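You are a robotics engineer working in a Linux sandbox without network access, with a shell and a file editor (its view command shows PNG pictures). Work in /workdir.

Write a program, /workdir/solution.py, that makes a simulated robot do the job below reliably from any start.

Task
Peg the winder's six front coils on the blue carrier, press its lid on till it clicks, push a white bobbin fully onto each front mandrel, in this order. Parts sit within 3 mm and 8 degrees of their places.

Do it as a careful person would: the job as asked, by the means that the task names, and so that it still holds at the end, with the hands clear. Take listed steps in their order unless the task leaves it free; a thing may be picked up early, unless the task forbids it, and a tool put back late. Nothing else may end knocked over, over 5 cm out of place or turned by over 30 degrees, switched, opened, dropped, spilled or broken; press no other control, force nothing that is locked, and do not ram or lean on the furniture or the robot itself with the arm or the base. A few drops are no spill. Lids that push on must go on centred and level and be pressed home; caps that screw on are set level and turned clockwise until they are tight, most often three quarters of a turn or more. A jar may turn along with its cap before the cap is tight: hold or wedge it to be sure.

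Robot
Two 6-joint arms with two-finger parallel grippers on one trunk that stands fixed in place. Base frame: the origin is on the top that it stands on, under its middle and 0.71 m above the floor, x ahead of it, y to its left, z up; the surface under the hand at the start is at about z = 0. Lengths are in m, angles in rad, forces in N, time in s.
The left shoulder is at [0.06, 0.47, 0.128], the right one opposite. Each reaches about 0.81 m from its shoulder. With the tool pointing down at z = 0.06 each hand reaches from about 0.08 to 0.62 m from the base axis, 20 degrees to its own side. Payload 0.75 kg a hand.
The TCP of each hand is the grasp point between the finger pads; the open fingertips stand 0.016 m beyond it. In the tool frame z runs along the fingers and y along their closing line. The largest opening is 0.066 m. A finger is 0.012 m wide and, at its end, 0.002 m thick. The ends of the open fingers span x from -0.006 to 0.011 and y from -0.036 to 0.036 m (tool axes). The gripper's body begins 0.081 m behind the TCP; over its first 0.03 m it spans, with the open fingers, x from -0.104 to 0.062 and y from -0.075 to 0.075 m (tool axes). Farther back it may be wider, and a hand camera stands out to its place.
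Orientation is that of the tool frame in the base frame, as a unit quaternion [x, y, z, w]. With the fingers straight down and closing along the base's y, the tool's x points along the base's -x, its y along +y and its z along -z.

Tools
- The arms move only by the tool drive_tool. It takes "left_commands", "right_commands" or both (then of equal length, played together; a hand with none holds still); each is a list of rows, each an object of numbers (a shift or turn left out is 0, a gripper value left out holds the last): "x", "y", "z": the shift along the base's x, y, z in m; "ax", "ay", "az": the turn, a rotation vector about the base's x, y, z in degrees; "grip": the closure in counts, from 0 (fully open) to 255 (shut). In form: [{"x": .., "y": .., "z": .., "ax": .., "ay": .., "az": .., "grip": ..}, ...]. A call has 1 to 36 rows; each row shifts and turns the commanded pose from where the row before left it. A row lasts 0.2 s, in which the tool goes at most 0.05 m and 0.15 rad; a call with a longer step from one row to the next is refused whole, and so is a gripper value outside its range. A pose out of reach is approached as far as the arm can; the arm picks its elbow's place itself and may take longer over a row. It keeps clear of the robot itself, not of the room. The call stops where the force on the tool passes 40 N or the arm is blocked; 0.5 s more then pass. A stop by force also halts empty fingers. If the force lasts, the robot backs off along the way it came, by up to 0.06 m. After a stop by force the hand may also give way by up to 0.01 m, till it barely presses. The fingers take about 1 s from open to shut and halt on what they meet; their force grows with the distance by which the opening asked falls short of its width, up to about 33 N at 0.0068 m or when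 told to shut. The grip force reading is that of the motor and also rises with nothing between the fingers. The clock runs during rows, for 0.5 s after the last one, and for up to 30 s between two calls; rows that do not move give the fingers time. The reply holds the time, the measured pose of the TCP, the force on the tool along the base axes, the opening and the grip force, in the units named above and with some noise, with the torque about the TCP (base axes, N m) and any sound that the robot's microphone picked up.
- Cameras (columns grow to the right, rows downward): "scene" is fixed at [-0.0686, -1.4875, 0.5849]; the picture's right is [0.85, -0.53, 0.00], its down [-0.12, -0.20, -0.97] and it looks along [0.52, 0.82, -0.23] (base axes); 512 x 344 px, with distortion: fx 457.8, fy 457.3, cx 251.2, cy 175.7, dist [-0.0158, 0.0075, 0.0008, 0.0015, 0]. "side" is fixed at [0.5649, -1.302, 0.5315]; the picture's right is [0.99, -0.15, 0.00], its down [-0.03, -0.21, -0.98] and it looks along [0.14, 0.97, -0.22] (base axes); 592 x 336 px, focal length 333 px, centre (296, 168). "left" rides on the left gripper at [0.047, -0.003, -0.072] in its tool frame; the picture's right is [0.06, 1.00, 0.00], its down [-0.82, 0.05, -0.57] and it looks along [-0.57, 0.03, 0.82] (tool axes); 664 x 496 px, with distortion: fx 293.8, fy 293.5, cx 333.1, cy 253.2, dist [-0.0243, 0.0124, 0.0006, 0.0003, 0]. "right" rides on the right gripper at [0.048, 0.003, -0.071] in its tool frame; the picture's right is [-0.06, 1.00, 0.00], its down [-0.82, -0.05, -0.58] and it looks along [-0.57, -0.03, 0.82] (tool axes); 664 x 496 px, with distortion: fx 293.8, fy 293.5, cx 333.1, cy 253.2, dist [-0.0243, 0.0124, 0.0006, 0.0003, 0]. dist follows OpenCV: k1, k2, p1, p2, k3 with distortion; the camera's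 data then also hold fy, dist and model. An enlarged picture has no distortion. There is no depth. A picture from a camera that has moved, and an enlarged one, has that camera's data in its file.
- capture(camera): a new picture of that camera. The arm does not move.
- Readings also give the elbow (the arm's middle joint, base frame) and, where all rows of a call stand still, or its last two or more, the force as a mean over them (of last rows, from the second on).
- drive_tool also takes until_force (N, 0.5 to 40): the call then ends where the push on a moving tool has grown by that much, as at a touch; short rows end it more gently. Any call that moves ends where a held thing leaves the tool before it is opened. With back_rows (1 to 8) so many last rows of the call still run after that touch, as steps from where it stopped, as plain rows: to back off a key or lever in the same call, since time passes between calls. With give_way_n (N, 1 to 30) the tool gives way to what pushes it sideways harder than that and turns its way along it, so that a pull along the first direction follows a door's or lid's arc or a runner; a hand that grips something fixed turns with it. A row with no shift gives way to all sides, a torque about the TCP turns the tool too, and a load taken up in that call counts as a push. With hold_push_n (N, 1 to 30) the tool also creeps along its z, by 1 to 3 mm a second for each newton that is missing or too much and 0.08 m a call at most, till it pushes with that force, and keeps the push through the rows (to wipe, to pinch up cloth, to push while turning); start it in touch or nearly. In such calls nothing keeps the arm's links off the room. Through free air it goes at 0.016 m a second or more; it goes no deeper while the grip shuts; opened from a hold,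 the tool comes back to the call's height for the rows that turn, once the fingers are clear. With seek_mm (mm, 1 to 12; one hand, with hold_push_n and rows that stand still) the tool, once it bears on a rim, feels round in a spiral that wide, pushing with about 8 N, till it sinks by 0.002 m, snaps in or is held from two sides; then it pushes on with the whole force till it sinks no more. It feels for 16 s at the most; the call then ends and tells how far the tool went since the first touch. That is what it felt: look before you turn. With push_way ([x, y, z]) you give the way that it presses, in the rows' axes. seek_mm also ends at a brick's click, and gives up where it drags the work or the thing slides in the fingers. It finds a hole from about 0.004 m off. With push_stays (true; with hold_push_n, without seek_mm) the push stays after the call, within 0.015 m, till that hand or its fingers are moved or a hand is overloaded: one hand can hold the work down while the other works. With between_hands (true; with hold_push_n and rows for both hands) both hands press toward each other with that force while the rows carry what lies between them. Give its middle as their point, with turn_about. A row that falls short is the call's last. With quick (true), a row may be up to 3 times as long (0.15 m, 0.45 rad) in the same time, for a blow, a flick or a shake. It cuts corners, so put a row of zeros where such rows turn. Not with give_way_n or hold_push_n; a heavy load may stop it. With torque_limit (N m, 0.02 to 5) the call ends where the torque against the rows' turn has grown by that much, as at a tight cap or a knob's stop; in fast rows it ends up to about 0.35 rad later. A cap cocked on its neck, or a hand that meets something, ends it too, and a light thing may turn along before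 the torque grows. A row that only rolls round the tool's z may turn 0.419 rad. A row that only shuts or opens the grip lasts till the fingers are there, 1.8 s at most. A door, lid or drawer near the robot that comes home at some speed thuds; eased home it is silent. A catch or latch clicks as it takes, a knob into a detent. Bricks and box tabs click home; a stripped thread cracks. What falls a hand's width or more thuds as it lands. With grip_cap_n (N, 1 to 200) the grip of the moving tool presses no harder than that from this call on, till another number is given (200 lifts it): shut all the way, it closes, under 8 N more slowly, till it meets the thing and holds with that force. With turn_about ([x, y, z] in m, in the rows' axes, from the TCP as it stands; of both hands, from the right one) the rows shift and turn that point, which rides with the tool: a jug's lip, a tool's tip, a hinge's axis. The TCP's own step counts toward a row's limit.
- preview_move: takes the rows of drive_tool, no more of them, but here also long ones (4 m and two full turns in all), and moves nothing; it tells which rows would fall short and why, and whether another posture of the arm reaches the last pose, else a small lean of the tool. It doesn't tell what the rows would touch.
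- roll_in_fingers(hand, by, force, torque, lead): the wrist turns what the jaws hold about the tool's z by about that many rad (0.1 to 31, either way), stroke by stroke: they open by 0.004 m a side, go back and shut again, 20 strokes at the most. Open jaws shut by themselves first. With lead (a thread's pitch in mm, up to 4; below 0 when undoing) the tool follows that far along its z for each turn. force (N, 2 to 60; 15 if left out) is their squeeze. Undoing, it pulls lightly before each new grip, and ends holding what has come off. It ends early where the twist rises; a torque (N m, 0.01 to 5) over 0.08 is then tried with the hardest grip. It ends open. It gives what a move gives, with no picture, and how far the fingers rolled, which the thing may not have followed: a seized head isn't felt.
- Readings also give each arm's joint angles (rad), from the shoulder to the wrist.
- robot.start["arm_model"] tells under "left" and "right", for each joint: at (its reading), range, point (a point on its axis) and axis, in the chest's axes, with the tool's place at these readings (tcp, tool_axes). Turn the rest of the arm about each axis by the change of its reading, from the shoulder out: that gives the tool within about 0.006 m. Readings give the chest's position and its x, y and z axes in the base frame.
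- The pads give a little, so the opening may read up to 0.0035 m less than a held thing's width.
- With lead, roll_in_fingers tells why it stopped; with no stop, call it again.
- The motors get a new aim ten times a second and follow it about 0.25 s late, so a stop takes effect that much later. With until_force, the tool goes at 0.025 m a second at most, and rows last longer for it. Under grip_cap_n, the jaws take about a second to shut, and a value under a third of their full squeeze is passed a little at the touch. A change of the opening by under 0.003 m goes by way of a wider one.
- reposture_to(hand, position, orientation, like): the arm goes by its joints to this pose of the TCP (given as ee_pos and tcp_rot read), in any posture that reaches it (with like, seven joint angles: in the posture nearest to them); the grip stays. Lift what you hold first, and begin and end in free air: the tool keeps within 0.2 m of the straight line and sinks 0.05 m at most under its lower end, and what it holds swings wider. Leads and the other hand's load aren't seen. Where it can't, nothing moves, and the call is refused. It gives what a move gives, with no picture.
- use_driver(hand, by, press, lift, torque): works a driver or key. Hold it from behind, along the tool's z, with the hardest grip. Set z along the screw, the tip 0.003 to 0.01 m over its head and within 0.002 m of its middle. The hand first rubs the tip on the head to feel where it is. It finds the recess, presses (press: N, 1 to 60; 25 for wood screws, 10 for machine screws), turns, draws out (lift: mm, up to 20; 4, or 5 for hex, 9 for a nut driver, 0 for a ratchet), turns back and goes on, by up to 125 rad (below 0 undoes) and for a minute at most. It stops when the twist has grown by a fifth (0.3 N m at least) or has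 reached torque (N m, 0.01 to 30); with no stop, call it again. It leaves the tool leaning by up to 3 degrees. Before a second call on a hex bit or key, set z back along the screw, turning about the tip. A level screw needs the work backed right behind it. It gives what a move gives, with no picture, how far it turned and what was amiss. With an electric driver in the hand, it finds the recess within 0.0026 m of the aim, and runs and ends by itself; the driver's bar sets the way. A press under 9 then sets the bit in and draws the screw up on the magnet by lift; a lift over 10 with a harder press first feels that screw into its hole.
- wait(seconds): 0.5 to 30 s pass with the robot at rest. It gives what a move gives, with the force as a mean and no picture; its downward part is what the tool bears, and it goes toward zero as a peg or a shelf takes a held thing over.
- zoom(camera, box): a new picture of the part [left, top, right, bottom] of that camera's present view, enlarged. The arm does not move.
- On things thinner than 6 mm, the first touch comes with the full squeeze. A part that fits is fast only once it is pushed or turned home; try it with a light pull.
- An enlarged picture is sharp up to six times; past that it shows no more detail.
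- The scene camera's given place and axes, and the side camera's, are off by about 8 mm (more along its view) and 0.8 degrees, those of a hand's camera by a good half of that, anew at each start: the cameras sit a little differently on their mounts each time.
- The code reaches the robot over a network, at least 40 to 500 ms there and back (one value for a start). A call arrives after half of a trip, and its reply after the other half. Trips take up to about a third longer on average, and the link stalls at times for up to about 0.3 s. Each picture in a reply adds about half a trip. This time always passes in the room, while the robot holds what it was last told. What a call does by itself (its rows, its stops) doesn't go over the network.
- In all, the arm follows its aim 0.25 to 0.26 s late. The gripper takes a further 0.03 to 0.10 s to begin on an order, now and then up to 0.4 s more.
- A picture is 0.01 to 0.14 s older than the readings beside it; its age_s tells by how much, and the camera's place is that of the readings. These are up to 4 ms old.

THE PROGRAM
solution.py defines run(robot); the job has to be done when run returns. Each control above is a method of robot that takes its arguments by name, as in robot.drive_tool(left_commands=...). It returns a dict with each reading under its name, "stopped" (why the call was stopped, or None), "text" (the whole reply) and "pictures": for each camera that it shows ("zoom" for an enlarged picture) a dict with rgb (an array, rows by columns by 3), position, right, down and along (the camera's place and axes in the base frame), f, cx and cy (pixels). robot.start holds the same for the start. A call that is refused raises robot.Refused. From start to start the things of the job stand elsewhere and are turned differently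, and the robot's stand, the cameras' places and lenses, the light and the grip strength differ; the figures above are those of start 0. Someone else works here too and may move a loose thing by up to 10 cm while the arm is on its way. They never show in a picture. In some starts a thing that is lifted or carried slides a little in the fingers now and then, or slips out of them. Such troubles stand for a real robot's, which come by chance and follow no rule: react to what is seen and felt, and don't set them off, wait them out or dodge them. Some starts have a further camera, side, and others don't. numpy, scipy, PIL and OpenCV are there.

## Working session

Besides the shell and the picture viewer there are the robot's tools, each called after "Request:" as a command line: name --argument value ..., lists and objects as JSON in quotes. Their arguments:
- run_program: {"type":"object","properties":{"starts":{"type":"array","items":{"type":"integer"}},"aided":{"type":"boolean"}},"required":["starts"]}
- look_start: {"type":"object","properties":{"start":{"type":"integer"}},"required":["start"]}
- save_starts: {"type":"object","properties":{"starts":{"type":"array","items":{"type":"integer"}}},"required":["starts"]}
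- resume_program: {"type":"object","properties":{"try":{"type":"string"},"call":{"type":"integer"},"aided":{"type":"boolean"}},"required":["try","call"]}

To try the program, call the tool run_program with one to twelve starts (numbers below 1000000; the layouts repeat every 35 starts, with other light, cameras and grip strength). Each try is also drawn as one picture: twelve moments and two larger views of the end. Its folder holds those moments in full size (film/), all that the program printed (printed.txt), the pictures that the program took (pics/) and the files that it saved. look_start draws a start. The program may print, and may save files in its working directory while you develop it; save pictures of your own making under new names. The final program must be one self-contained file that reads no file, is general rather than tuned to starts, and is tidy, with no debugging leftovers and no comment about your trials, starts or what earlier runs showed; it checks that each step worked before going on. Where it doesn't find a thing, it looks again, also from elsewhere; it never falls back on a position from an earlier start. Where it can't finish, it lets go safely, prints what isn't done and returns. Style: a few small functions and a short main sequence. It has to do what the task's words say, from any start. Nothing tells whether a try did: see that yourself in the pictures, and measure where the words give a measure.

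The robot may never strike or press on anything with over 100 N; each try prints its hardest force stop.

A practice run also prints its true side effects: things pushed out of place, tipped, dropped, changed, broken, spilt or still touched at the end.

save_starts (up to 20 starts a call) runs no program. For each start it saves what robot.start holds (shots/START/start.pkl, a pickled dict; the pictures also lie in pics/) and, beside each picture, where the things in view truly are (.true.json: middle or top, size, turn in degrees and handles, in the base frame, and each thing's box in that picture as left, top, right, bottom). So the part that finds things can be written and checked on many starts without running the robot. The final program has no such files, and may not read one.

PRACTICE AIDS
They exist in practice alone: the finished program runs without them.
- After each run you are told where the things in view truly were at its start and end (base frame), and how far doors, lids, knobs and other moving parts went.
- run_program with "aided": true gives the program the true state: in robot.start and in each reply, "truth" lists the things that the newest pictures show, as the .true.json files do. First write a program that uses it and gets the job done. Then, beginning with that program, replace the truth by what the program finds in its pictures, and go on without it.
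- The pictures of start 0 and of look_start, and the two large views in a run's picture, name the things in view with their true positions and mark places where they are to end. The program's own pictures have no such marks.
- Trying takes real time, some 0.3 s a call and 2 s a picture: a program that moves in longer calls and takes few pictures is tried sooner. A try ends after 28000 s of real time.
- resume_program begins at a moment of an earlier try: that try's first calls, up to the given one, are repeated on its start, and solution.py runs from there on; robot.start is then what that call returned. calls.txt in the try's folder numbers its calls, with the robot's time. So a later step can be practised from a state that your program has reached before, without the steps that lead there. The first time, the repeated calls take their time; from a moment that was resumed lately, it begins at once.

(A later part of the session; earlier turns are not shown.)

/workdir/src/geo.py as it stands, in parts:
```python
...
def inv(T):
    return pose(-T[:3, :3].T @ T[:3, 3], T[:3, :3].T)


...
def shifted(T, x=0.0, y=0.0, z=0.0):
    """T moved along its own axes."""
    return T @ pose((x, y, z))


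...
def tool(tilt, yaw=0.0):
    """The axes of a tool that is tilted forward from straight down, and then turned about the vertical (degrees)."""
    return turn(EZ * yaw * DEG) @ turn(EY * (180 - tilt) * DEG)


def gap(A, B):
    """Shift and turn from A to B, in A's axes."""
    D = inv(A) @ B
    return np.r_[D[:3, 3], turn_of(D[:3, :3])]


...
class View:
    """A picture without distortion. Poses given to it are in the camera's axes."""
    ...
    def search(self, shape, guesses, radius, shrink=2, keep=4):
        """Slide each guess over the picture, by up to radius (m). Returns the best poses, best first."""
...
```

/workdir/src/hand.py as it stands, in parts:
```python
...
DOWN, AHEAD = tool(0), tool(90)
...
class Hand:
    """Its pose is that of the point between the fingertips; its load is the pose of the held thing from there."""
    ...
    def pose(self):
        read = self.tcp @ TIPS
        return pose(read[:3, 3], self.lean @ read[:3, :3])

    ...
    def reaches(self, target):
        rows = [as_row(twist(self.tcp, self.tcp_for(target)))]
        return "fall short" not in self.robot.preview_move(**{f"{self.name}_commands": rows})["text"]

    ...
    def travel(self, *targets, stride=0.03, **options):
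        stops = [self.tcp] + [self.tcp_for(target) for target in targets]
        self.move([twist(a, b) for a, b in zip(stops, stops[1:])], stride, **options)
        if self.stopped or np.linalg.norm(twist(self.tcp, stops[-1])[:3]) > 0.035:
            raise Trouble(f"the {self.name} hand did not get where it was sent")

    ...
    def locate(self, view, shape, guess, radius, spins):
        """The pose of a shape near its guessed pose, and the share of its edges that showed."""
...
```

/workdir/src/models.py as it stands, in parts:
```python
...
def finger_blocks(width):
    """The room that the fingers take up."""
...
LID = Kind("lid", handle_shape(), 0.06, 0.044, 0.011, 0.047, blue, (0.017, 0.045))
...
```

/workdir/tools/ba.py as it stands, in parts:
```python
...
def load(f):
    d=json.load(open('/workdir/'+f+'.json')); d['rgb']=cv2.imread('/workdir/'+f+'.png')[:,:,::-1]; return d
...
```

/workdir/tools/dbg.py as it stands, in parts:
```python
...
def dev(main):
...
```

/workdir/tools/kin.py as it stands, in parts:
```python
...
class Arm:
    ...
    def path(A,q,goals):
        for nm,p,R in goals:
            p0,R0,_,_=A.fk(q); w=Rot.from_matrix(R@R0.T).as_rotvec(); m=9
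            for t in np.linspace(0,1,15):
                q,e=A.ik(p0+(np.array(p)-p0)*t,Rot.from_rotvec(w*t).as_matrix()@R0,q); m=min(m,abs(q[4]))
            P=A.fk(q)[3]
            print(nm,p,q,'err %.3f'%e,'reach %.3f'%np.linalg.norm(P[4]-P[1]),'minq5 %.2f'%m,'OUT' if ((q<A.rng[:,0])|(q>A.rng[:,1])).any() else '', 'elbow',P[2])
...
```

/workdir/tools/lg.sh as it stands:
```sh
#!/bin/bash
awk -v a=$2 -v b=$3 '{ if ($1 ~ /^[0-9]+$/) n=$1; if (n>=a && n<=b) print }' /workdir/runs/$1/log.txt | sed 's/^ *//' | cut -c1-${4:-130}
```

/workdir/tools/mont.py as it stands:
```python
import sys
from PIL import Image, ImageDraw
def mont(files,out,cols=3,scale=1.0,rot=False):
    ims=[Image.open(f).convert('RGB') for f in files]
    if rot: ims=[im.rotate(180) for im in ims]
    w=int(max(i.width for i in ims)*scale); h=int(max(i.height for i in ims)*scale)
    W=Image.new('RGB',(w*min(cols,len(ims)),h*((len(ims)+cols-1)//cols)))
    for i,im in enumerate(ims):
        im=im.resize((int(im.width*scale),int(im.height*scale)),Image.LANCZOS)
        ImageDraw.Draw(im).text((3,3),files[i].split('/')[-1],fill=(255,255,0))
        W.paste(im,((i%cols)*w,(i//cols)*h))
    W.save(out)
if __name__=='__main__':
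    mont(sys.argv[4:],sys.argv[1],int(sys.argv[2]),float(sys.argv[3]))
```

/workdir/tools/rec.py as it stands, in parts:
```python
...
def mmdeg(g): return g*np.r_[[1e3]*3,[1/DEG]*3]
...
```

```bash
cd /workdir && sed -n 640,662p runs/024_start4/log.txt | cut -c1-150; sed -n 849,868p runs/024_start4/log.txt | cut -c1-150; ls -d runs/*_start4 runs/*start214; python - <<'E'
import pickle,numpy as np
d=pickle.load(open('runs/033_start214/log.pkl','rb'))
for e in d['log']:
    if 526<e['n']<540:
        if e['name']=='preview_move': print(e['n'],e['r']['text'][:420].replace('\n',' | '))
        elif e['kind']=='move': r=e['r']; print(e['n'],r['right_joint angles'],r['right_elbow'],r['right_wrist_force'],r['right_wrist_torque'],r['right_tcp_rot'])
print(d['start']['arm_model']['right'])
E
```

```text
          sightings [(183, -303), (186, -391), (184, -347), (223, -302), (268, -145)] tray 0.304
        look v087 coil sh 0.84 [ 2.2 -2.  -1.9 -1.5 -0.6 -1.8] at [ 182.8 -349.    26.9]
      lean -10
    > grab r bobbin call 490
491 grab r t 617.3 [ 193.4 -352.    67.1] F [0.8 0.3 1.3] w 35.3 0.1  
      look v088 coil sh 0.82 [-0.4 -0.4  0.1  0.4  0.  -0.3] at [ 182.  -352.8   26.3]
493 approach r t 619.2 [ 189.9 -354.3   45.9] F [1.  0.1 1.6] w 35.3 0.2  
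494 approach r t 620.5 [ 190.4 -351.3   47.3] F [ 0.7 -0.2  1.7] w 35.3 0.1  
495 approach r t 621.7 [ 191.2 -351.8   46.3] F [-0.1  0.2  1.5] w 35.3 0.0  
496 approach r t 622.9 [ 189.4 -352.8   45.8] F [0.7 0.2 1.5] w 35.3 0.2  
        approach 4 calls, miss [ 0.5 -0.1  0.7 -0.1 -0.   0.2]
497 grab r t 624.8 [ 187.1 -352.7   29.7] F [0.3 0.2 1.8] w 35.3 0.0  
498 grab r t 626.0 [ 186.5 -352.8   28.8] F [-0.9 -0.9  4.8] w 22.8 33.2  
499 lift r t 627.3 [ 187.8 -351.6   48.1] F [-0.2 -0.1 -2.6] w 22.8 33.0  
500 lift r t 628.8 [ 190.6 -351.1  107.2] F [ 0.5 -0.3 -1.5] w 22.8 32.5  
      look v089 coil sh 0.86 [-0.6 -0.6  1.   0.2 -0.   0.7] at [ 186.7 -351.6  103.7]
      load [  0.9  -0.6 -11.9   0.1 -10.2   1.1]
  > mount_bobbin r call 501
502 face r t 633.6 [310.5 -77.7 236.6] F [0.  0.  2.5] w 22.8 32.9  
      look v090 coil sh 0.85 [ 0.3  0.5 -0.1 -0.9  0.1 -0.7] at [314.4 -77.9 232.2]
      load [  1.2  -0.1 -11.9  -0.8 -10.1   0.3]
504 mount_bobbin r t 635.1 [355.2 -77.2 245.7] F [-0.7  0.6 -2.1] w 22.8 33.2  
    look v091 mandrel sh 0.70 [-0.9  2.3 -0.2  1.9  0.4  0.7] at [387.  -74.8 220.8]
          sightings [(183, -302), (186, -390), (223, -301), (260, -150)] tray 0.304
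        look v111 coil sh 0.77 [ 2.1 -2.  -1.7 -1.3 -1.2 -2.5] at [ 184.9 -392.    26.7]
      lean -20
    > grab r bobbin call 645
646 grab r t 792.3 [ 206.2 -394.5   68. ] F [-0.2 -0.4  1.6] w 34.9 0.0  
      look v112 coil sh 0.66 [-2.  -1.5  2.4  0.3 -2.3  0.7] at [ 184.2 -396.5   25.1]
648 approach r t 794.0 [ 195.7 -396.5   45.9] F [-0.3 -0.1  1.7] w 34.9 0.1  
        approach 1 calls, miss [ 0.7 -0.2 -1.4 -0.2  0.1 -0. ]
649 grab r t 796.1 [ 190.4 -394.9   29.2] F [-5.7 -1.9 11.3] w 34.9 0.1  
650 grab r t 797.1 [ 190.7 -394.8   28.8] F [-2.3 -2.6  9.4] w 23.2 33.2  
651 lift r t 798.5 [ 191.1 -394.8   45.9] F [-0.4 -1.1 -1.7] w 23.2 33.2  
652 lift r t 800.0 [ 191.1 -393.2  106.3] F [ 0.4 -0.2 -1.6] w 23.2 33.2  
      look v113 coil sh 0.72 [-2.   1.2  0.2 -1.4  0.4  0.5] at [ 185.4 -393.5  103.1]
      load [  2.8  -0.4 -11.1  -1.1 -19.2   0.2]
  > put_down r call 653
654 put_down r t 803.6 [154.2 -78.   41.2] F [0.1 0.7 0.8] w 23.0 33.2  
655 put_down r t 804.6 [153.1 -78.5  36.1] F [0.1 0.6 0.8] w 23.5 33.1  
656 put_down r t 807.8 [151.7 -78.9  19.6] F [-0.2 -1.4  0.3] w 23.5 32.5 stopped in row 12 (right hand): the force on the tool changed by as much as 
657 let_go r t 808.8 [151.7 -78.9  19.6] F [-0.6 -0.6 -0.2] w 35.4 0.0  
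658 let_go r t 810.7 [162.5 -77.5  51.6] F [ 0.1  0.3 -2.1] w 35.4 0.1  
runs/021_start4
runs/022_start4
runs/023_start4
runs/024_start4
runs/026_start4
runs/033_start214
527 [0.52, -0.592, 0.0, 2.271, -0.01, 1.461, 0.545] [-0.0423, -0.5281, 0.4091] [0.7, 0.2, 0.9] [-0.01, 0.0, -0.05] [0.012, 1.0, -0.004, 0.004]
530 right hand would fall short: row 1 (row 1: the arm would meet the robot's body; short by 0.026 m and 0.017 rad; no clear posture reaches the last pose from here; it does with the tool turned by [-0.401, 0.349, 0.0] rad about the base axes)
531 right hand would fall short: row 1 (row 1: the arm would meet the robot's body; short by 0.012 m and 0.017 rad; no clear posture reaches the last pose from here; it does with the tool turned by [-0.262, -0.017, 0.035] rad about the base axes)
532 right hand would fall short: row 1 (row 1: the arm would meet the robot's body; short by 0.037 m and 0.052 rad; no clear posture reaches the last pose from here; it does with the tool turned by [-0.035, 0.524, 0.017] rad about the base axes)
533 every row is in reach
534 [0.342, -0.269, 0.0, 2.389, 0.117, 1.347, 0.229] [0.0384, -0.4767, 0.4315] [0.0, 1.3, 1.5] [-0.04, 0.05, -0.02] [-0.034, 0.985, 0.006, -0.17]
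535 [0.347, -0.253, 0.0, 2.449, 0.12, 1.272, 0.215] [0.0464, -0.4722, 0.4337] [0.7, 0.2, 1.7] [-0.04, 0.02, -0.05] [-0.038, 0.985, 0.007, -0.17]
537 [0.34, -0.23, 0.0, 2.529, 0.141, 1.15, 0.229] [0.05, -0.4732, 0.4374] [0.8, -0.7, 1.8] [-0.06, -0.02, -0.02] [-0.016, 0.986, 0.014, -0.163]
538 [0.347, -0.211, 0.0, 2.564, 0.147, 1.08, 0.227] [0.054, -0.4724, 0.4322] [-16.2, -4.0, 30.2] [0.07, -5.01, -0.6] [-0.015, 0.988, 0.016, -0.156]
539 [0.347, -0.213, 0.0, 2.564, 0.147, 1.082, 0.227] [0.054, -0.4724, 0.4322] [0.8, -0.8, -1.2] [0.0, -0.02, -0.04] [-0.015, 0.988, 0.016, -0.155]
{'at': [0.61383, -0.31852, 0.0, 1.43937, 0.00017, 2.0375, 0.61156], 'range': [[-3.05433, 3.05433], [-1.81514, 1.22173], [0.0, 0.0], [0.03491, 3.10669], [-3.05433, 3.05433], [-1.8326, 2.19911], [-3.05433, 3.05433]], 'point': [[0.06, -0.47, -0.048], [0.06, -0.47, 0.0], [0.06, -0.47, 0.0], [0.0294, -0.4915, 0.3036], [0.1766, -0.3878, 0.3906], [0.2502, -0.336, 0.4341], [0.2488, -0.3369, 0.3294]], 'axis': [[0.0, 0.0, 1.0], [-0.576, 0.8175, 0.0], [0.0, 0.0, 0.0], [-0.576, 0.8175, 0.0], [0.7361, 0.5186, 0.435], [-0.576, 0.8174, 0.0002], [-0.0137, -0.0094, -0.9999]], 'slides': [False, False, False, False, False, False, False], 'tcp': [0.2476, -0.3378, 0.2344], 'tool_axes': [[-0.9999, -0.0014, 0.0129], [-0.0015, 1.0, -0.0094], [-0.0129, -0.0094, -0.9999]]}
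```

```bash
cd /workdir && ls runs/033_start214/film; d=runs/033_start214; python tools/mont.py /tmp/m.png 2 1 $d/pics/579_right.png $d/film/$(ls $d/film | sort | sed -n 11p)
```

```text
00_0s.png
01_37s.png
02_63s.png
03_101s.png
04_143s.png
05_207s.png
06_257s.png
07_358s.png
08_502s.png
09_653s.png
10_726s.png
11_824s.png
```

View /tmp/m.png

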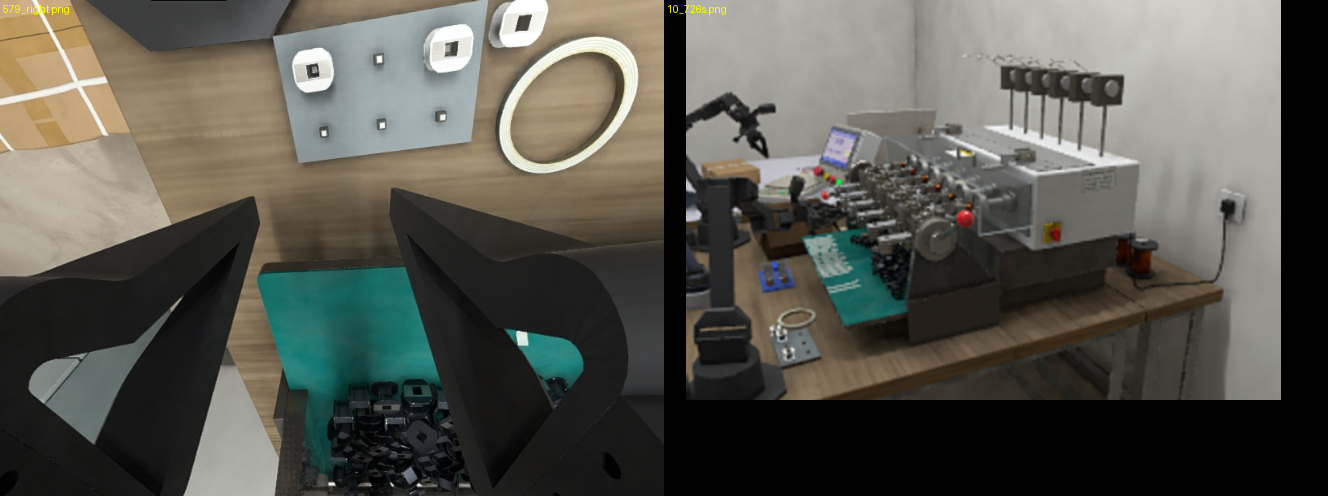

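```bash
cd /workdir
cat > solution.py <<'E'
import sys; sys.path.insert(0,'/workdir/tools')
from dbg import *
def main(R):
    h=Hand(R,'right'); h.front=.385
    h.travel(pose([.23,-.39,.15],DOWN))
    for (y,yaw) in ((-.393,0),(-.393,90),(-.393,-90),(-.47,0),(-.47,-20),(-.47,90),(-.47,-90),(-.42,-20),(-.42,70)):
        for tilt in (0,-10,-15,-20) if abs(yaw)<50 else ((0,-15,-30) if yaw>0 else (0,15,30)):
            out=[]
            for z in (.015,.022):
                lo,hi=.13,.25
                for k in range(6):
                    m=(lo+hi)/2
                    if h.reaches(pose([m,y,z],tool(tilt,yaw))): hi=m
                    else: lo=m
                out.append(hi*1e3)
            print(y,yaw,tilt,np.array(out))
run=dev(main)
E
```

```text
(no output)
```

Request:
run_program --starts '[4]'

```text
start 4: the program ran to its end; ended at 54 s after 373 calls; force stops 0; side effects: none; picture: runs/035_start4/film.png
truly, at the start (base frame, m): blue coil carrier middle [0.266, 0.086, 0.013], turned -90.0 degrees; wound coil middle [0.398, 0.124, 0.227], turned -90.0 degrees; wound coil middle [0.398, 0.024, 0.227], turned -90.0 degrees; wound coil middle [0.398, -0.076, 0.227], turned -90.0 degrees; wound coil middle [0.398, -0.176, 0.227], turned -90.0 degrees; wound coil middle [0.398, -0.276, 0.227], turned -90.0 degrees; wound coil middle [0.398, -0.376, 0.227], turned -90.0 degrees; clear carrier lid middle [0.21, -0.075, 0.024], turned -90.0 degrees; wound coil middle [0.635, 0.124, 0.297], turned -90.0 degrees; wound coil middle [0.635, 0.024, 0.297], turned -90.0 degrees; wound coil middle [0.635, -0.076, 0.297], turned -90.0 degrees; wound coil middle [0.635, -0.176, 0.297], turned -90.0 degrees; wound coil middle [0.635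, -0.276, 0.297], turned -90.0 degrees; wound coil middle [0.635, -0.376, 0.297], turned -90.0 degrees; white bobbin middle [0.222, -0.311, 0.019], turned -87.0 degrees; white bobbin middle [0.224, -0.355, 0.019], turned -87.0 degrees
truly, at the end (base frame, m): blue coil carrier middle [0.266, 0.086, 0.013], turned -90.0 degrees; wound coil middle [0.398, 0.024, 0.227], turned -90.0 degrees; wound coil middle [0.398, -0.076, 0.227], turned -90.0 degrees; wound coil middle [0.398, -0.176, 0.227], turned -90.0 degrees; wound coil middle [0.398, -0.276, 0.227], turned -90.0 degrees; wound coil middle [0.398, -0.376, 0.227], turned -90.0 degrees; clear carrier lid middle [0.21, -0.075, 0.024], turned -90.0 degrees; wound coil middle [0.635, 0.124, 0.297], turned -90.0 degrees; wound coil middle [0.635, 0.024, 0.297], turned -90.0 degrees; wound coil middle [0.635, -0.076, 0.297], turned -90.0 degrees; wound coil middle [0.635, -0.176, 0.297], turned -90.0 degrees; wound coil middle [0.635, -0.276, 0.297], turned -90.0 degrees; wound coil middle [0.635, -0.376, 0.297], turned -90.0 degrees; white bobbin middle [0.222, -0.311, 0.019], turned -87.0 degrees; white bobbin middle [0.224, -0.355, 0.019], turned -87.0 degrees; white bobbin middle [0.227, -0.399, 0.019], turned -87.0 degrees
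```

```bash
cd /workdir && cat runs/035_start4/log.txt
```

```text
1  r t 2.1 [ 230.1 -388.7  167.2] F [ 1.9 -0.1  0.6] w 66.0 0.0  
-0.393 0 0 [195.6 191.9]
-0.393 0 -10 [184.4 178.8]
-0.393 0 -15 [178.8 175. ]
-0.393 0 -20 [173.1 173.1]
-0.393 90 0 [225.6 221.9]
-0.393 90 -15 [212.5 208.8]
-0.393 90 -30 [193.8 191.9]
-0.393 -90 0 [225.6 223.8]
-0.393 -90 15 [218.1 216.2]
-0.393 -90 30 [205.  203.1]
-0.47 0 0 [197.5 193.8]
-0.47 0 -10 [186.2 182.5]
-0.47 0 -15 [178.8 178.8]
-0.47 0 -20 [176.9 176.9]
-0.47 -20 0 [214.4 212.5]
-0.47 -20 -10 [201.2 199.4]
-0.47 -20 -15 [195.6 193.8]
-0.47 -20 -20 [190. 190.]
-0.47 90 0 [233.1 231.2]
-0.47 90 -15 [229.4 227.5]
-0.47 90 -30 [229.4 229.4]
-0.47 -90 0 [233.1 231.2]
-0.47 -90 15 [233.1 231.2]
-0.47 -90 30 [235.  233.1]
-0.42 -20 0 [212.5 208.8]
-0.42 -20 -10 [201.2 197.5]
-0.42 -20 -15 [197.5 193.8]
-0.42 -20 -20 [191.9 190. ]
-0.42 70 0 [231.2 227.5]
-0.42 70 -15 [218.1 212.5]
-0.42 70 -30 [199.4 199.4]
```

```bash
cd /workdir && python - <<'E'
import pickle,numpy as np,cv2,sys
sys.path[:0]=['src','tools']
out=[]
for s,ns in ((211,(286,287)),(215,(273,274)),(218,None),(220,None)):
    d=pickle.load(open(f'runs/033_start{s}/log.pkl','rb'))
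    if ns is None:
        continue
    for e in d['log']:
        if e['kind']=='pic' and e['n'] in ns:
            f=f'/tmp/p{s}_{e["n"]}.png'; cv2.imwrite(f,e['pic']['rgb'][:,:,::-1]); out.append(f)
out+=['runs/033_start218/v046.jpg','runs/033_start218/v049.jpg']
from mont import mont
mont(out,'/tmp/m.png',3,0.7)
E
sed -n 374,384p runs/033_start215/log.txt | cut -c1-130
```

```text
270  r t 433.3 [175.1 -30.4 129.5] F [-2.3 -4.6 -0.9] w 35.2 0.0  
271  r t 435.2 [176.2 -27.8 172.3] F [ 0.7  0.6 -1.4] w 35.2 0.0  
> close_lid r call 271
      > find r carrier call 271
272 hover r t 436.7 [195.8  10.4 164. ] F [-1.5 -5.  -1.1] w 35.2 0.1  
            sightings [(190, 10)]
          look v058 carrier sh 0.73 [-1.4  2.   0.2 -0.8 -0.5 -0.1] at [191.9  12.2  29.8]
            tray 0.350
  > take r lid call 274
    > find r lid call 274
275 hover r t 441.2 [  99.9 -198.7  178.2] F [0.6 2.  0.9] w 35.2 0.1  
```

View /tmp/m.png

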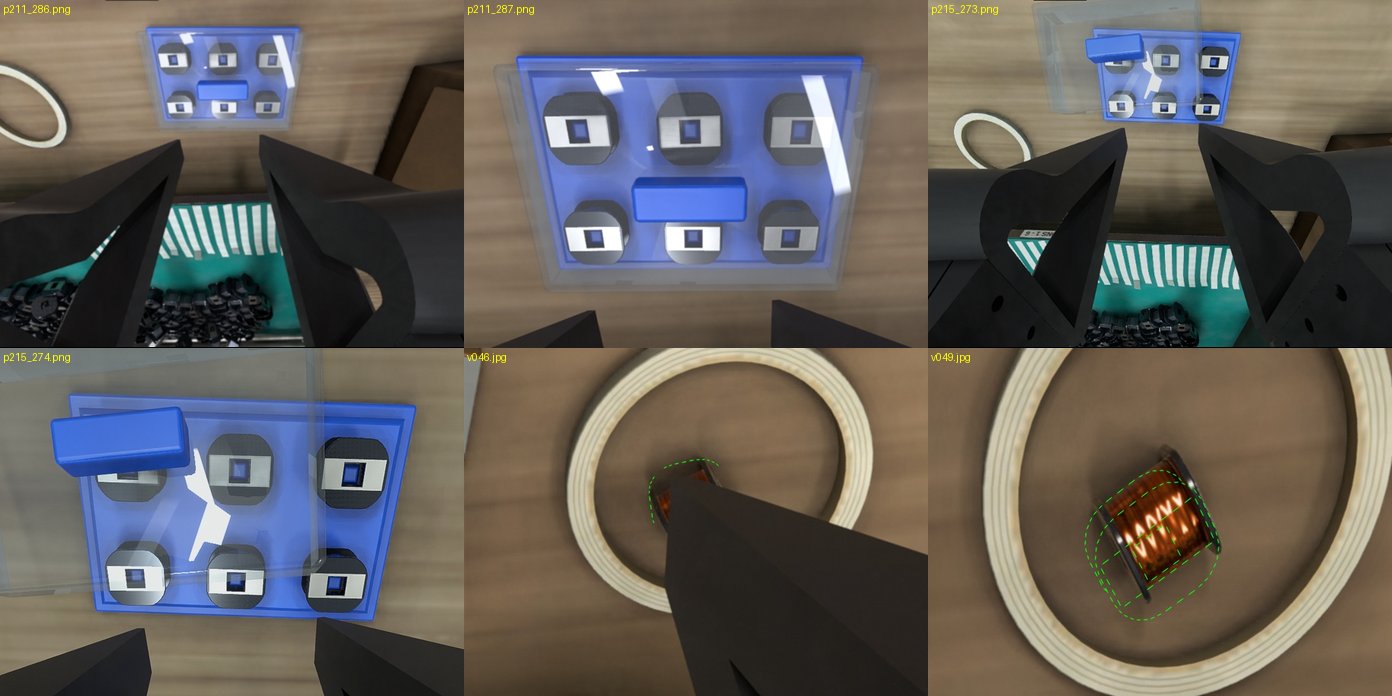

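```bash
cd /workdir && cat > /tmp/t1.py <<'E'
import pickle,numpy as np,sys,glob,time
sys.path[:0]=['/workdir/src','/workdir/tools']
from rec import *
from job import *
import hand as H
from multiprocessing import Pool
def one(f):
    d=pickle.load(open(f,'rb')); out=[]
    for e in d['log']:
        if e.get('kind_')=='carrier' and e['hand']=='right' and e['load'] is None and e['tag']=='pick_out' and e['share']>.55:
            h=SimpleNamespace(camera=e['camera']); v=View(e['pic']); v.blockers=[(finger_blocks(e['width']),inv(e['eye']))]
            t=time.time()
            T,sh=H.Hand.locate(h,v,LID.shape,shifted(e['found'],z=-.023),.06,range(-30,31,6))
            out.append((f.split('/')[1],e['n'],round(sh,2),mmdeg(gap(e['found'],T)).round(0),round(time.time()-t,1)))
            if len(out)>=2: break
    return out
with Pool(6) as p:
    for o in p.imap(one,sorted(glob.glob('runs/03[123]_*/log.pkl'))):
        for x in o: print(*x)
E
nproc; python /tmp/t1.py; python - <<'E'
import glob,re,numpy as np
rows=[]
for f in sorted(glob.glob('runs/02[89]_*/log.txt')+glob.glob('runs/03[0-3]*/log.txt')):
    L=open(f).read().split('\n')
    for i,l in enumerate(L):
        if l.strip().startswith('load ['):
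            m=re.search(r'look v\d+ (\w+) sh ([\d.]+) \[([^\]]*)\]',L[i-1])
            if m:
                g=np.array(m[3].split(),float); rows.append((m[1],np.linalg.norm(g[:3]),f.split('/')[1],i,g,m[2]))
for k in('coil','lid'):
    r=[x for x in rows if x[0]==k]; print(k,len(r),np.percentile([x[1] for x in r],[50,90,99]))
    for x in sorted(r,key=lambda x:-x[1])[:10]: print('  ',x[2],x[3],x[4],x[5])
E
```

```text
2
031_start13 272 0.63 [16. 58. 61. -7.  2. -1.] 5.7
031_start13 314 0.65 [16. 59. 60. -7.  1. -1.] 4.5
031_start21 246 0.6 [16. 58. 44.  5. -5.  0.] 4.0
031_start22 259 0.6 [16. 58. 62. -6. -3. -0.] 5.0
031_start25 244 0.59 [14. 58. 58. -6. -1. -0.] 4.1
031_start26 265 0.78 [  0.  15. -72.  -3.  -1.  -1.] 4.9
031_start27 259 0.61 [14. 58. 62. -6. -1. -1.] 4.7
031_start28 270 0.63 [14. 58. 64.  2. -0. -0.] 4.8
031_start29 316 0.72 [ -3. -17. -56.   2.  -1.   1.] 5.1
031_start29 360 0.62 [  9.   5. -89.  -2.  -2.  -1.] 2.8
031_start30 254 0.6 [ 18. -59.  38.  -6.  -2.  -0.] 4.8
031_start32 266 0.67 [10. 59. 71. -4. -1. -1.] 4.3
031_start33 243 0.62 [  2.  17. -71.  -1.   5.  -0.] 4.5
031_start34 317 0.65 [ -0.  12. -73.  -2.   1.  -1.] 5.1
032_start200 279 0.58 [15. 58. 61. -5.  0. -0.] 4.2
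032_start201 250 0.78 [  0. -14. -75.   3.   0.   1.] 4.3
032_start202 257 0.62 [18. 59. 61. -7. -2. -0.] 4.2
032_start203 280 0.61 [14. 56. 56. -4. -1. -0.] 3.8
032_start204 309 0.59 [  1.  19. -69.  -3.   0.  -1.] 4.4
032_start205 255 0.62 [16. 58. 59. -7.  1. -1.] 4.4
032_start206 265 0.62 [16. 59. 60. -7.  1. -1.] 4.1
032_start207 259 0.65 [  1.  21. -72.  -2.   1.  -1.] 4.5
032_start208 300 0.57 [  2.  21. -72.  -2.   2.  -1.] 4.7
032_start209 287 0.69 [  3. -14. -78.  -0.   4.  -0.] 4.5
032_start29 261 0.7 [ -2.  21. -55.  -2.  -2.  -1.] 4.2
032_start32 253 0.66 [11. 61. 66.  6. -2.  0.] 4.1
033_start210 278 0.76 [  1.  17. -75.   1.   0.   0.] 3.5
033_start210 301 0.68 [  2.  14. -76.  -1.   0.  -0.] 4.3
033_start211 252 0.62 [16. 60. 39. -1. -5. -0.] 4.0
033_start211 264 0.6 [ -0.  17. -69.  -4.  -0.  -2.] 4.6
033_start212 300 0.66 [15. 56. 49.  2. -5. -0.] 4.1
033_start212 326 0.98 [ -1.  -1. -20.   0.   3.  -0.] 4.2
033_start213 281 0.69 [ -0.  13. -66.  -1.  -1.  -0.] 4.8
033_start213 309 0.98 [ -1.  -0. -21.  -0.   3.  -0.] 4.2
033_start214 273 0.62 [14. 57. 59. -5. -1. -0.] 4.2
033_start214 296 0.61 [14. 57. 57. -5. -2. -0.] 3.5
033_start215 251 0.72 [ 17. -58.  55.   1.  -3.   0.] 4.2
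033_start215 274 0.89 [ 31. -44. -12.   1.   2.  -6.] 3.3
033_start217 315 0.71 [  0.  15. -72.  -1.   2.  -0.] 2.1
033_start219 369 0.63 [13. 59. 61. -6. -1. -0.] 2.3
coil 1029 [1.53948043 6.37770768 9.8739608 ]
   031_start22 757 [-5.2 -0.2 10.2  1.7  2.5 -0.6] 0.53
   033_start210 786 [-6.  -0.1  9.5 -1.9  4.   0.3] 0.42
   032_start29 204 [-9.5 -0.3  5.9  1.   0.3 -0.5] 0.66
   030_start21 779 [-6.1 -0.9  9.3  1.   0.  -3.4] 0.52
   032_start202 848 [-4.6 -0.   9.9 -0.1 -1.1  0.3] 0.53
   031_start33 658 [-7.1 -0.2  7.4 -2.7 -1.1 -0.4] 0.48
   030_start34 822 [-4.8  0.1  8.9  1.2  0.9 -1. ] 0.54
   032_start206 619 [-4.6 -0.2  8.9  1.1  2.6 -0.9] 0.57
   031_start29 321 [-9.  -0.1  4.4 -0.5 -1.6 -0.9] 0.58
   029_start12 562 [-6.3  0.2  7.7  3.  -0.1  0.7] 0.44
lid 216 [1.10679488 3.37414826 6.54041938]
   031_start29 452 [-7.4  2.5 -3.6 -0.3  0.9  1.3] 1.00
   031_start29 517 [-6.7  1.1 -3.7 -5.1  0.9 -1.5] 0.94
   033_start217 458 [ 0.2 -0.2  6.6 -0.7 -0.2 -0.8] 0.92
   031_start29 33 [-5.   0.3 -3.6 -1.2  0.8  0.6] 0.98
   033_start210 460 [0.  1.  4.9 0.3 0.5 0.3] 0.98
   030_start34 43 [-4.7  1.4 -0.7  2.8  3.2  2.5] 0.88
   031_start13 451 [ 4.4  0.  -0.8  0.9 -0.8 -0.5] 0.89
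   029_start9 340 [ 0.1  0.   4.1  0.5 -1.   0.8] 0.91
   030_start18 370 [ 1.2 -0.3  3.9  0.1 -2.5 -0.2] 0.94
   031_start30 367 [ 3.3  2.1 -1.2  0.9 -1.1 -0.4] 0.90
```

```bash
cd /workdir && cat > tools/forces.py <<'E'
"""unexpected contact forces per run: tools/forces.py RUNNO..."""
import glob,re,sys,numpy as np
from collections import defaultdict
by=defaultdict(list)
for r in sys.argv[1:]:
  for f in sorted(glob.glob(f'/workdir/runs/{r}_*/log.txt')):
    for l in open(f):
        m=re.match(r'(\d+) (\w*) ([lr]) t [\d.]+ \[([^\]]*)\] F \[([^\]]*)\] w ([\d.]+) ([\d.]+)(.*)',l)
        if m:
            F=np.array(m[5].split(),float); tag=m[2]+('_shut' if m[2]=='grab' and float(m[7])>5 else '')
            by[tag].append((np.linalg.norm(F),f.split('/')[3],m[1],m[3],m[4],F,'STOP' if 'limit' in m[8] or 'blocked' in m[8] else ''))
for t,v in by.items():
    if t in('slide',): continue
    v.sort(key=lambda x:-x[0]); a=np.array([x[0] for x in v])
    print(t,len(v),'p50 %.1f p99 %.1f'%tuple(np.percentile(a,[50,99])))
    for x in v[:4]:
        if x[0]>11: print('    %.0f'%x[0],*x[1:])
E
python tools/forces.py 029 030 031 032 033
```

```text
face 1439 p50 2.4 p99 5.7
rest 428 p50 2.4 p99 3.5
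hover 1516 p50 3.6 p99 7.6
grab 2191 p50 2.2 p99 7.7
    39 031_start29 874 r 185.   32.   61.2 [ 1.  -5.8 38.8] 
    38 033_start214 611 r  194.7 -393.    32.3 [-18.7  -6.   33.1] 
    35 033_start214 538 r  194.1 -393.9   32.5 [-16.2  -4.   30.2] 
    25 033_start210 695 r  227.4 -261.2   26.1 [-11.   -5.1  21.7] 
approach 5218 p50 2.5 p99 6.3
    26 031_start29 600 r 176.7  19.3  58.7 [-2.9 -3.9 25.4] 
    26 031_start29 599 r 176.6  19.7  58.9 [-3.1 -2.2 25.5] 
    26 031_start29 912 r 179.2  25.5  60.  [ 1.3 -8.2 24.3] 
    24 031_start29 598 r 176.6  19.7  58.9 [-2.7 -1.9 23.7] 
grab_shut 892 p50 5.0 p99 8.6
    39 031_start29 957 r 176.7  41.9  61.2 [ 0.6 -6.2 38.9] 
    20 033_start210 696 r  228.2 -260.9   25.8 [-7.5 -2.3 18.1] 
    15 031_start29 576 r  216.8 -414.    27.4 [-0.1 -2.9 15.1] 
    15 031_start29 372 r   88.1 -197.3   52.2 [ 0.9 -2.1 14.8] 
lift 1012 p50 2.5 p99 7.1
put_down 521 p50 1.6 p99 4.0
let_go 1748 p50 2.3 p99 6.9
    26 031_start27 585 r  437.5 -259.1  240.2 [-23.8  -9.6   0.3] 
    25 032_start209 655 r  398.8 -298.6  228.1 [-22.2 -11.6   2.1] 
    24 029_start9 565 r  436.4 -362.9  232.8 [-22.6  -6.7   0. ] 
    19 033_start219 680 r  434.5 -262.   233.5 [-16.5  -8.8   1. ] 
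draw_carrier 56 p50 6.1 p99 7.3
peg_coil 336 p50 1.4 p99 2.8
enter 994 p50 2.7 p99 8.3
close_lid 275 p50 4.7 p99 9.1
hand_over_bobbin 95 p50 2.4 p99 4.0
mount_bobbin 290 p50 3.3 p99 5.7
press_bobbin 36 p50 3.8 p99 6.7
 273 p50 2.5 p99 16.8
    36 031_start29 958 r 177.3  46.4  62.3 [ 1.4 -0.1 36.4] 
    30 031_start29 875 r 185.2  36.3  62.2 [-0.2 -5.1 29.3] 
    20 030_start13 672 r  370.7 -409.1  236.7 [-19.7  -2.9  -0.5] 
    16 030_start21 566 r  361.8 -359.3  225.4 [-15.5  -1.4  -0.9] 
find_stations 59 p50 3.1 p99 4.6
```

```bash
cd /workdir && sed -n 292,345p runs/033_start217/log.txt | grep -v "^[0-9]" | cut -c1-150; cat tools/ed.py; python tools/mounts.py 032 033 | tail -12
```

```text
            !! TROUBLE at 210 in hover : dropped on purpose | 
> move_coil r call 213
    look v051 coil sh 0.54 [-11.4   0.5   3.    3.4  -2.2   1. ] at [ 444.5 -286.7  241.6]
  > take r coil call 215
    > find r coil call 215
          sightings [(265, -162), (414, 210)]
        look v052 coil sh 0.38 [-4.  -0.4 13.6  1.1 -0.8 -0.4] at [ 265.7 -166.     5.4]
        look v053 coil sh 0.11 [15.3 12.5  6.4  0.8  0.4 80.6] at [426.5 225.3  12.6]
          sightings [(261, -164), (268, -436), (278, -396), (386, -570)]
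        look v054 coil sh 0.47 [  1.9  -4.4 -14.1  -1.8  -2.5  -2.4] at [ 256.8 -163.9   33.1]
        look v055 coil sh 0.95 [-13.7  -0.2  -9.6  -0.1  -0.2 135.3] at [ 284.8 -408.9   28.6]
          tray 0.360
          sightings [(262, -572), (336, -406)]
        look v056 coil sh 0.00 [-19.9   4.1  -0.5  -0.    0.   20. ] at [ 353.8 -416.5   19.5]
        look v057 coil sh 0.15 [-7.4  5.9  4.1 -2.3 -0.2 86.8] at [ 267.9 -579.4   14.9]
          sightings [(267, -162), (415, 11)]
        look v058 coil sh 0.38 [-2.  -3.  15.4 -0.7 -3.4 -0.8] at [ 265.3 -165.4    3.6]
        look v059 coil sh 0.35 [11.2  8.  20.9  0.1  3.  -2.3] at [424.   23.2  -1.9]
          sightings [(265, -163), (313, -228)]
        look v060 coil sh 0.52 [-12.1   6.4  15.   -0.6  -2.5 161.4] at [ 271.4 -175.1    4. ]
        look v061 coil sh 0.00 [ 0. -0.  0. -0.  0. -0.] at [ 313.8 -228.    19. ]
          sightings [(422, 116)]
        look v062 coil sh 0.34 [-9.2 -5.9  7.1 -4.6  2.3 85.6] at [416.1 106.8  11.9]
          sightings [(200, -570), (274, -402), (301, 209), (444, -127)]
        look v063 coil sh 0.38 [ -5.5  -0.9   3.7  -0.5   0.2 172.2] at [ 443.1 -132.5   15.3]
        look v064 coil sh 1.00 [-14.8   0.2  -7.7  -2.5   0.2 162.1] at [ 286.7 -410.6   26.7]
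          tray 0.348
          sightings [(219, -570), (322, -294)]
        look v065 coil sh 0.00 [ -9.9 -12.    4.6   0.    0.   20. ] at [ 331.9 -306.    14.4]
        look v066 coil sh 0.27 [-12.  -13.4  12.   -1.3  -0.4  -1.1] at [ 205.6 -583.     7. ]
          sightings [(263, -164), (267, -436), (281, -393), (341, -570)]
        look v067 coil sh 0.37 [ 0.6 -2.  16.5 -2.5  0.2 -3.2] at [ 261.  -164.3    2.5]
        look v068 coil sh 0.81 [-12.6  -3.2 -10.1  -0.3  -0.1 133. ] at [ 284.3 -406.1   29.1]
          tray 0.352
          sightings [(254, -572), (255, -378), (293, -377)]
        look v069 coil sh 0.84 [ -4.5  14.9 -10.5   0.8   0.7  18.6] at [ 297.5 -362.1   29.5]
          tray 0.356
      lean 0
    > grab r coil call 254
def sub(path, a, b):
    s=open(path).read(); assert s.count(a)==1,(path,a,s.count(a)); open(path,'w').write(s.replace(a,b))
H='/workdir/src/hand.py'; J='/workdir/src/job.py'; M='/workdir/src/models.py'; G='/workdir/src/geo.py'
96 92
0 mean [ 0.1  1.2] std [0.64, 0.89] max [ 1.7  2.6]
0.25 mean [ 0.0  1.0] std [0.49, 0.81] max [ 1.4  2.3]
0.5 mean [-0.1  0.8] std [0.72, 0.81] max [ 2.7  2.3]
0.75 mean [-0.2  0.7] std [1.12, 0.89] max [ 4.1  2.6]
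1 mean [-0.3  0.5] std [1.56, 1.03] max [ 5.4  3.2]
raw [-0.3  0.6] [1.54, 1.18]
engaged depth past tip [ 1.9  2.3  3.0  3.6  4.0  4.4  4.9]
miss depth [-1.2 -0.4  0.1  0.4  0.7  1.5  1.7]
end [ 0.6  2.5  3.3  3.9  5.3  6.6  7.8]
```

```bash
cd /workdir && tools/lg.sh 032_start209 636 668 150; echo; tools/lg.sh 031_start27 574 596 150
```

```text
636 mount_bobbin r t 959.7 [ 360.8 -294.1  247.5] F [-1.4 -1.9 -0.1] w 22.7 22.6  
look v153 mandrel sh 0.82 [ 0.9  0.2  0.  -0.9 -0.1 -0.5] at [ 395.8 -294.4  225. ]
> enter r call 637
638 approach r t 962.4 [ 373.6 -293.   228.4] F [-1.5 -1.8  0.9] w 22.7 23.2  
639 approach r t 964.3 [ 373.1 -294.6  227.3] F [-1.7 -2.5 -0.1] w 22.7 22.5  
640 approach r t 966.3 [ 373.3 -292.6  227.9] F [-3.  -1.9 -0.1] w 22.7 23.0  
641 approach r t 968.2 [ 373.8 -293.4  228.1] F [-1.9 -1.6 -0.8] w 22.7 23.0  
approach 4 calls, miss [-0.7 -0.1  1.   0.1  0.  -0.3]
642 enter r t 969.7 [ 379.9 -293.2  228.4] F [-2.6 -2.3  0.3] w 22.7 23.0  
entered [ -1.    0.1 -13.4   0.1   0.   -0.3]
643 slide r t 970.8 [ 381.1 -293.4  228.8] F [-6.9 -3.7  0.7] w 22.7 22.5  
644 slide r t 972.6 [ 383.  -293.5  228.7] F [-15.1  -2.6   0.5] w 22.7 23.8  
645 slide r t 973.7 [ 384.  -293.5  228.8] F [-16.7  -2.6   0.5] w 22.8 23.5  
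646 slide r t 974.8 [ 385.6 -293.5  228.9] F [-16.9  -4.7   0.9] w 22.7 22.9  
647 slide r t 975.9 [ 387.5 -293.5  228.9] F [-18.2  -3.9   2.2] w 22.7 23.0  
648 slide r t 977.0 [ 388.8 -293.5  228.8] F [-18.4  -4.    1.3] w 22.7 23.3  
649 slide r t 978.1 [ 390.8 -293.9  228.5] F [-18.   -4.1   2. ] w 22.8 22.9  
650 slide r t 979.2 [ 392.7 -294.   228.6] F [-18.3  -4.    1.3] w 22.8 23.2  
651 slide r t 980.3 [ 396.8 -294.1  228.7] F [-13.3  -4.2   0.9] w 22.7 23.1  
652 slide r t 981.4 [ 397.1 -294.1  228.7] F [-23.   -6.3   1.7] w 22.8 23.0  
653 slide r t 982.5 [ 399.3 -293.9  228.6] F [-22.3  -7.2   0.1] w 21.8 23.1  
654 slide r t 984.1 [ 399.2 -294.2  228.6] F [-9.  -5.8  0.8] w 21.8 23.4  
slide -> 0.0194
655 let_go r t 985.2 [ 398.8 -298.6  228.1] F [-22.2 -11.6   2.1] w 32.3 0.0  
656 let_go r t 987.1 [ 365.7 -293.2  230. ] F [ 2.5  2.8 -1.1] w 35.0 0.1  
657 face r t 988.2 [ 318.  -292.3  230.2] F [ 1.7  3.1 -1. ] w 45.0 0.1  
look v154 coil sh 0.78 [-0.4 -0.   4.   0.4  0.3 -0.6] at [ 395.8 -294.5  226. ]
part on [-0.4 -0.   0.   0.4  0.3 -0.6]
> fit_bobbin r call 658
> take r bobbin call 658
> find r bobbin call 658
659 hover r t 992.7 [ 226.5 -380.9  167. ] F [-2.6 -0.4 -2.2] w 45.0 0.2  
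sightings [(177, -218), (237, -336), (451, -44)]
look v155 coil sh 0.16 [ 5.2 -4.1 11.3  1.4 -3.1  8. ] at [ 173.9 -212.8   13.7]
look v156 coil sh 0.74 [-3.8 -4.2 -4.9 -0.2 -0.2 68. ] at [ 233.8 -339.8   29.9]
tray 0.300
lean 0
> grab r bobbin call 663
664 grab r t 996.7 [ 238.1 -340.7   95.6] F [1.1 0.1 2. ] w 34.9 0.0  
665 grab r t 997.6 [ 236.6 -338.7   76.4] F [ 1.1 -0.7  1.6] w 34.9 0.1  
look v157 coil sh 0.81 [-0.7 -2.3  0.1  0.5  0.3  0.6] at [ 235.2 -341.2   30. ]
667 approach r t 1000.3 [ 238.3 -339.    51.8] F [0.1 1.2 1.9] w 34.9 0.0  
668 approach r t 1002.3 [ 238.7 -341.    50.2] F [1.3 0.9 2.4] w 34.9 0.1  
approach 2 calls, miss [-0.2 -0.6  0.7  0.1 -0.5  0.1]

574 slide r t 943.7 [ 421.2 -254.5  241.4] F [-14.9  -2.3   2.4] w 23.0 21.0  
575 slide r t 944.9 [ 421.7 -254.7  241.4] F [-16.2  -3.9   1.5] w 23.0 21.1  
576 slide r t 946.1 [ 422.5 -254.5  241.6] F [-17.7  -1.6   1.6] w 23.0 21.2  
577 slide r t 947.4 [ 424.8 -254.4  241.3] F [-19.1  -2.3   2.3] w 23.0 20.6  
578 slide r t 948.7 [ 427.8 -254.6  241.2] F [-18.8  -3.6   1.3] w 22.8 20.6  
579 slide r t 949.9 [ 429.2 -254.5  241.3] F [-19.8  -3.9   2.8] w 22.8 21.1  
580 slide r t 951.1 [ 431.7 -254.4  241.1] F [-17.2  -2.6   1.9] w 22.8 20.7  
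581 slide r t 952.3 [ 434.5 -254.4  241.2] F [-11.4   0.3   0.4] w 22.8 21.5  
582 slide r t 953.6 [ 435.  -254.4  240.8] F [-20.4  -2.9   1. ] w 22.8 21.3  
583 slide r t 954.9 [ 436.6 -254.4  240.5] F [-19.4  -3.4   1.4] w 22.1 20.8  
584 slide r t 956.7 [ 436.9 -254.5  240.4] F [-14.3  -4.2   1.7] w 22.1 21.2  
slide -> 0.0194
585 let_go r t 957.9 [ 437.5 -259.1  240.2] F [-23.8  -9.6   0.3] w 32.0 0.2  
586 let_go r t 959.7 [ 402.6 -254.1  243. ] F [ 2.   2.2 -1.2] w 35.3 0.0  
587 face r t 961.0 [ 358.6 -254.8  239.4] F [ 1.3  2.7 -1. ] w 45.2 0.1  
look v118 coil sh 0.94 [-3.4 -1.7  5.   0.1 -0.8  0.6] at [ 434.9 -255.7  238.3]
part on [-3.4 -1.7  1.   0.1 -0.8  0.6]
> fit_bobbin r call 588
> take r bobbin call 588
> find r bobbin call 588
589 hover r t 965.6 [ 266.5 -379.4  170.3] F [-2.8 -0.7 -2.1] w 45.2 0.1  
sightings [(218, -426), (244, -322), (274, -428), (300, -332), (354, -570), (396, -107)]
look v119 coil sh 0.15 [  4.4  -0.  -17.9   0.2   2.1 100.5] at [ 218.  -421.6   42.9]
look v120 coil sh 0.19 [ -3.7  -3.    0.4  -0.8  -0.7 100.9] at [ 241.  -325.7   24.6]
look v121 coil sh 0.96 [  0.6  -3.9  -5.   -3.6  -2.  103.2] at [ 270.1 -427.4   30. ]
tray 0.356
lean 0
> grab r bobbin call 594
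595 grab r t 970.7 [ 270.6 -419.5   73.9] F [ 0.4 -0.1  0.7] w 35.2 0.0  
look v122 coil sh 0.89 [ 5.1  1.5 -0.1 -0.   0.7 -1.5] at [ 264.2 -416.9   27.3]
```

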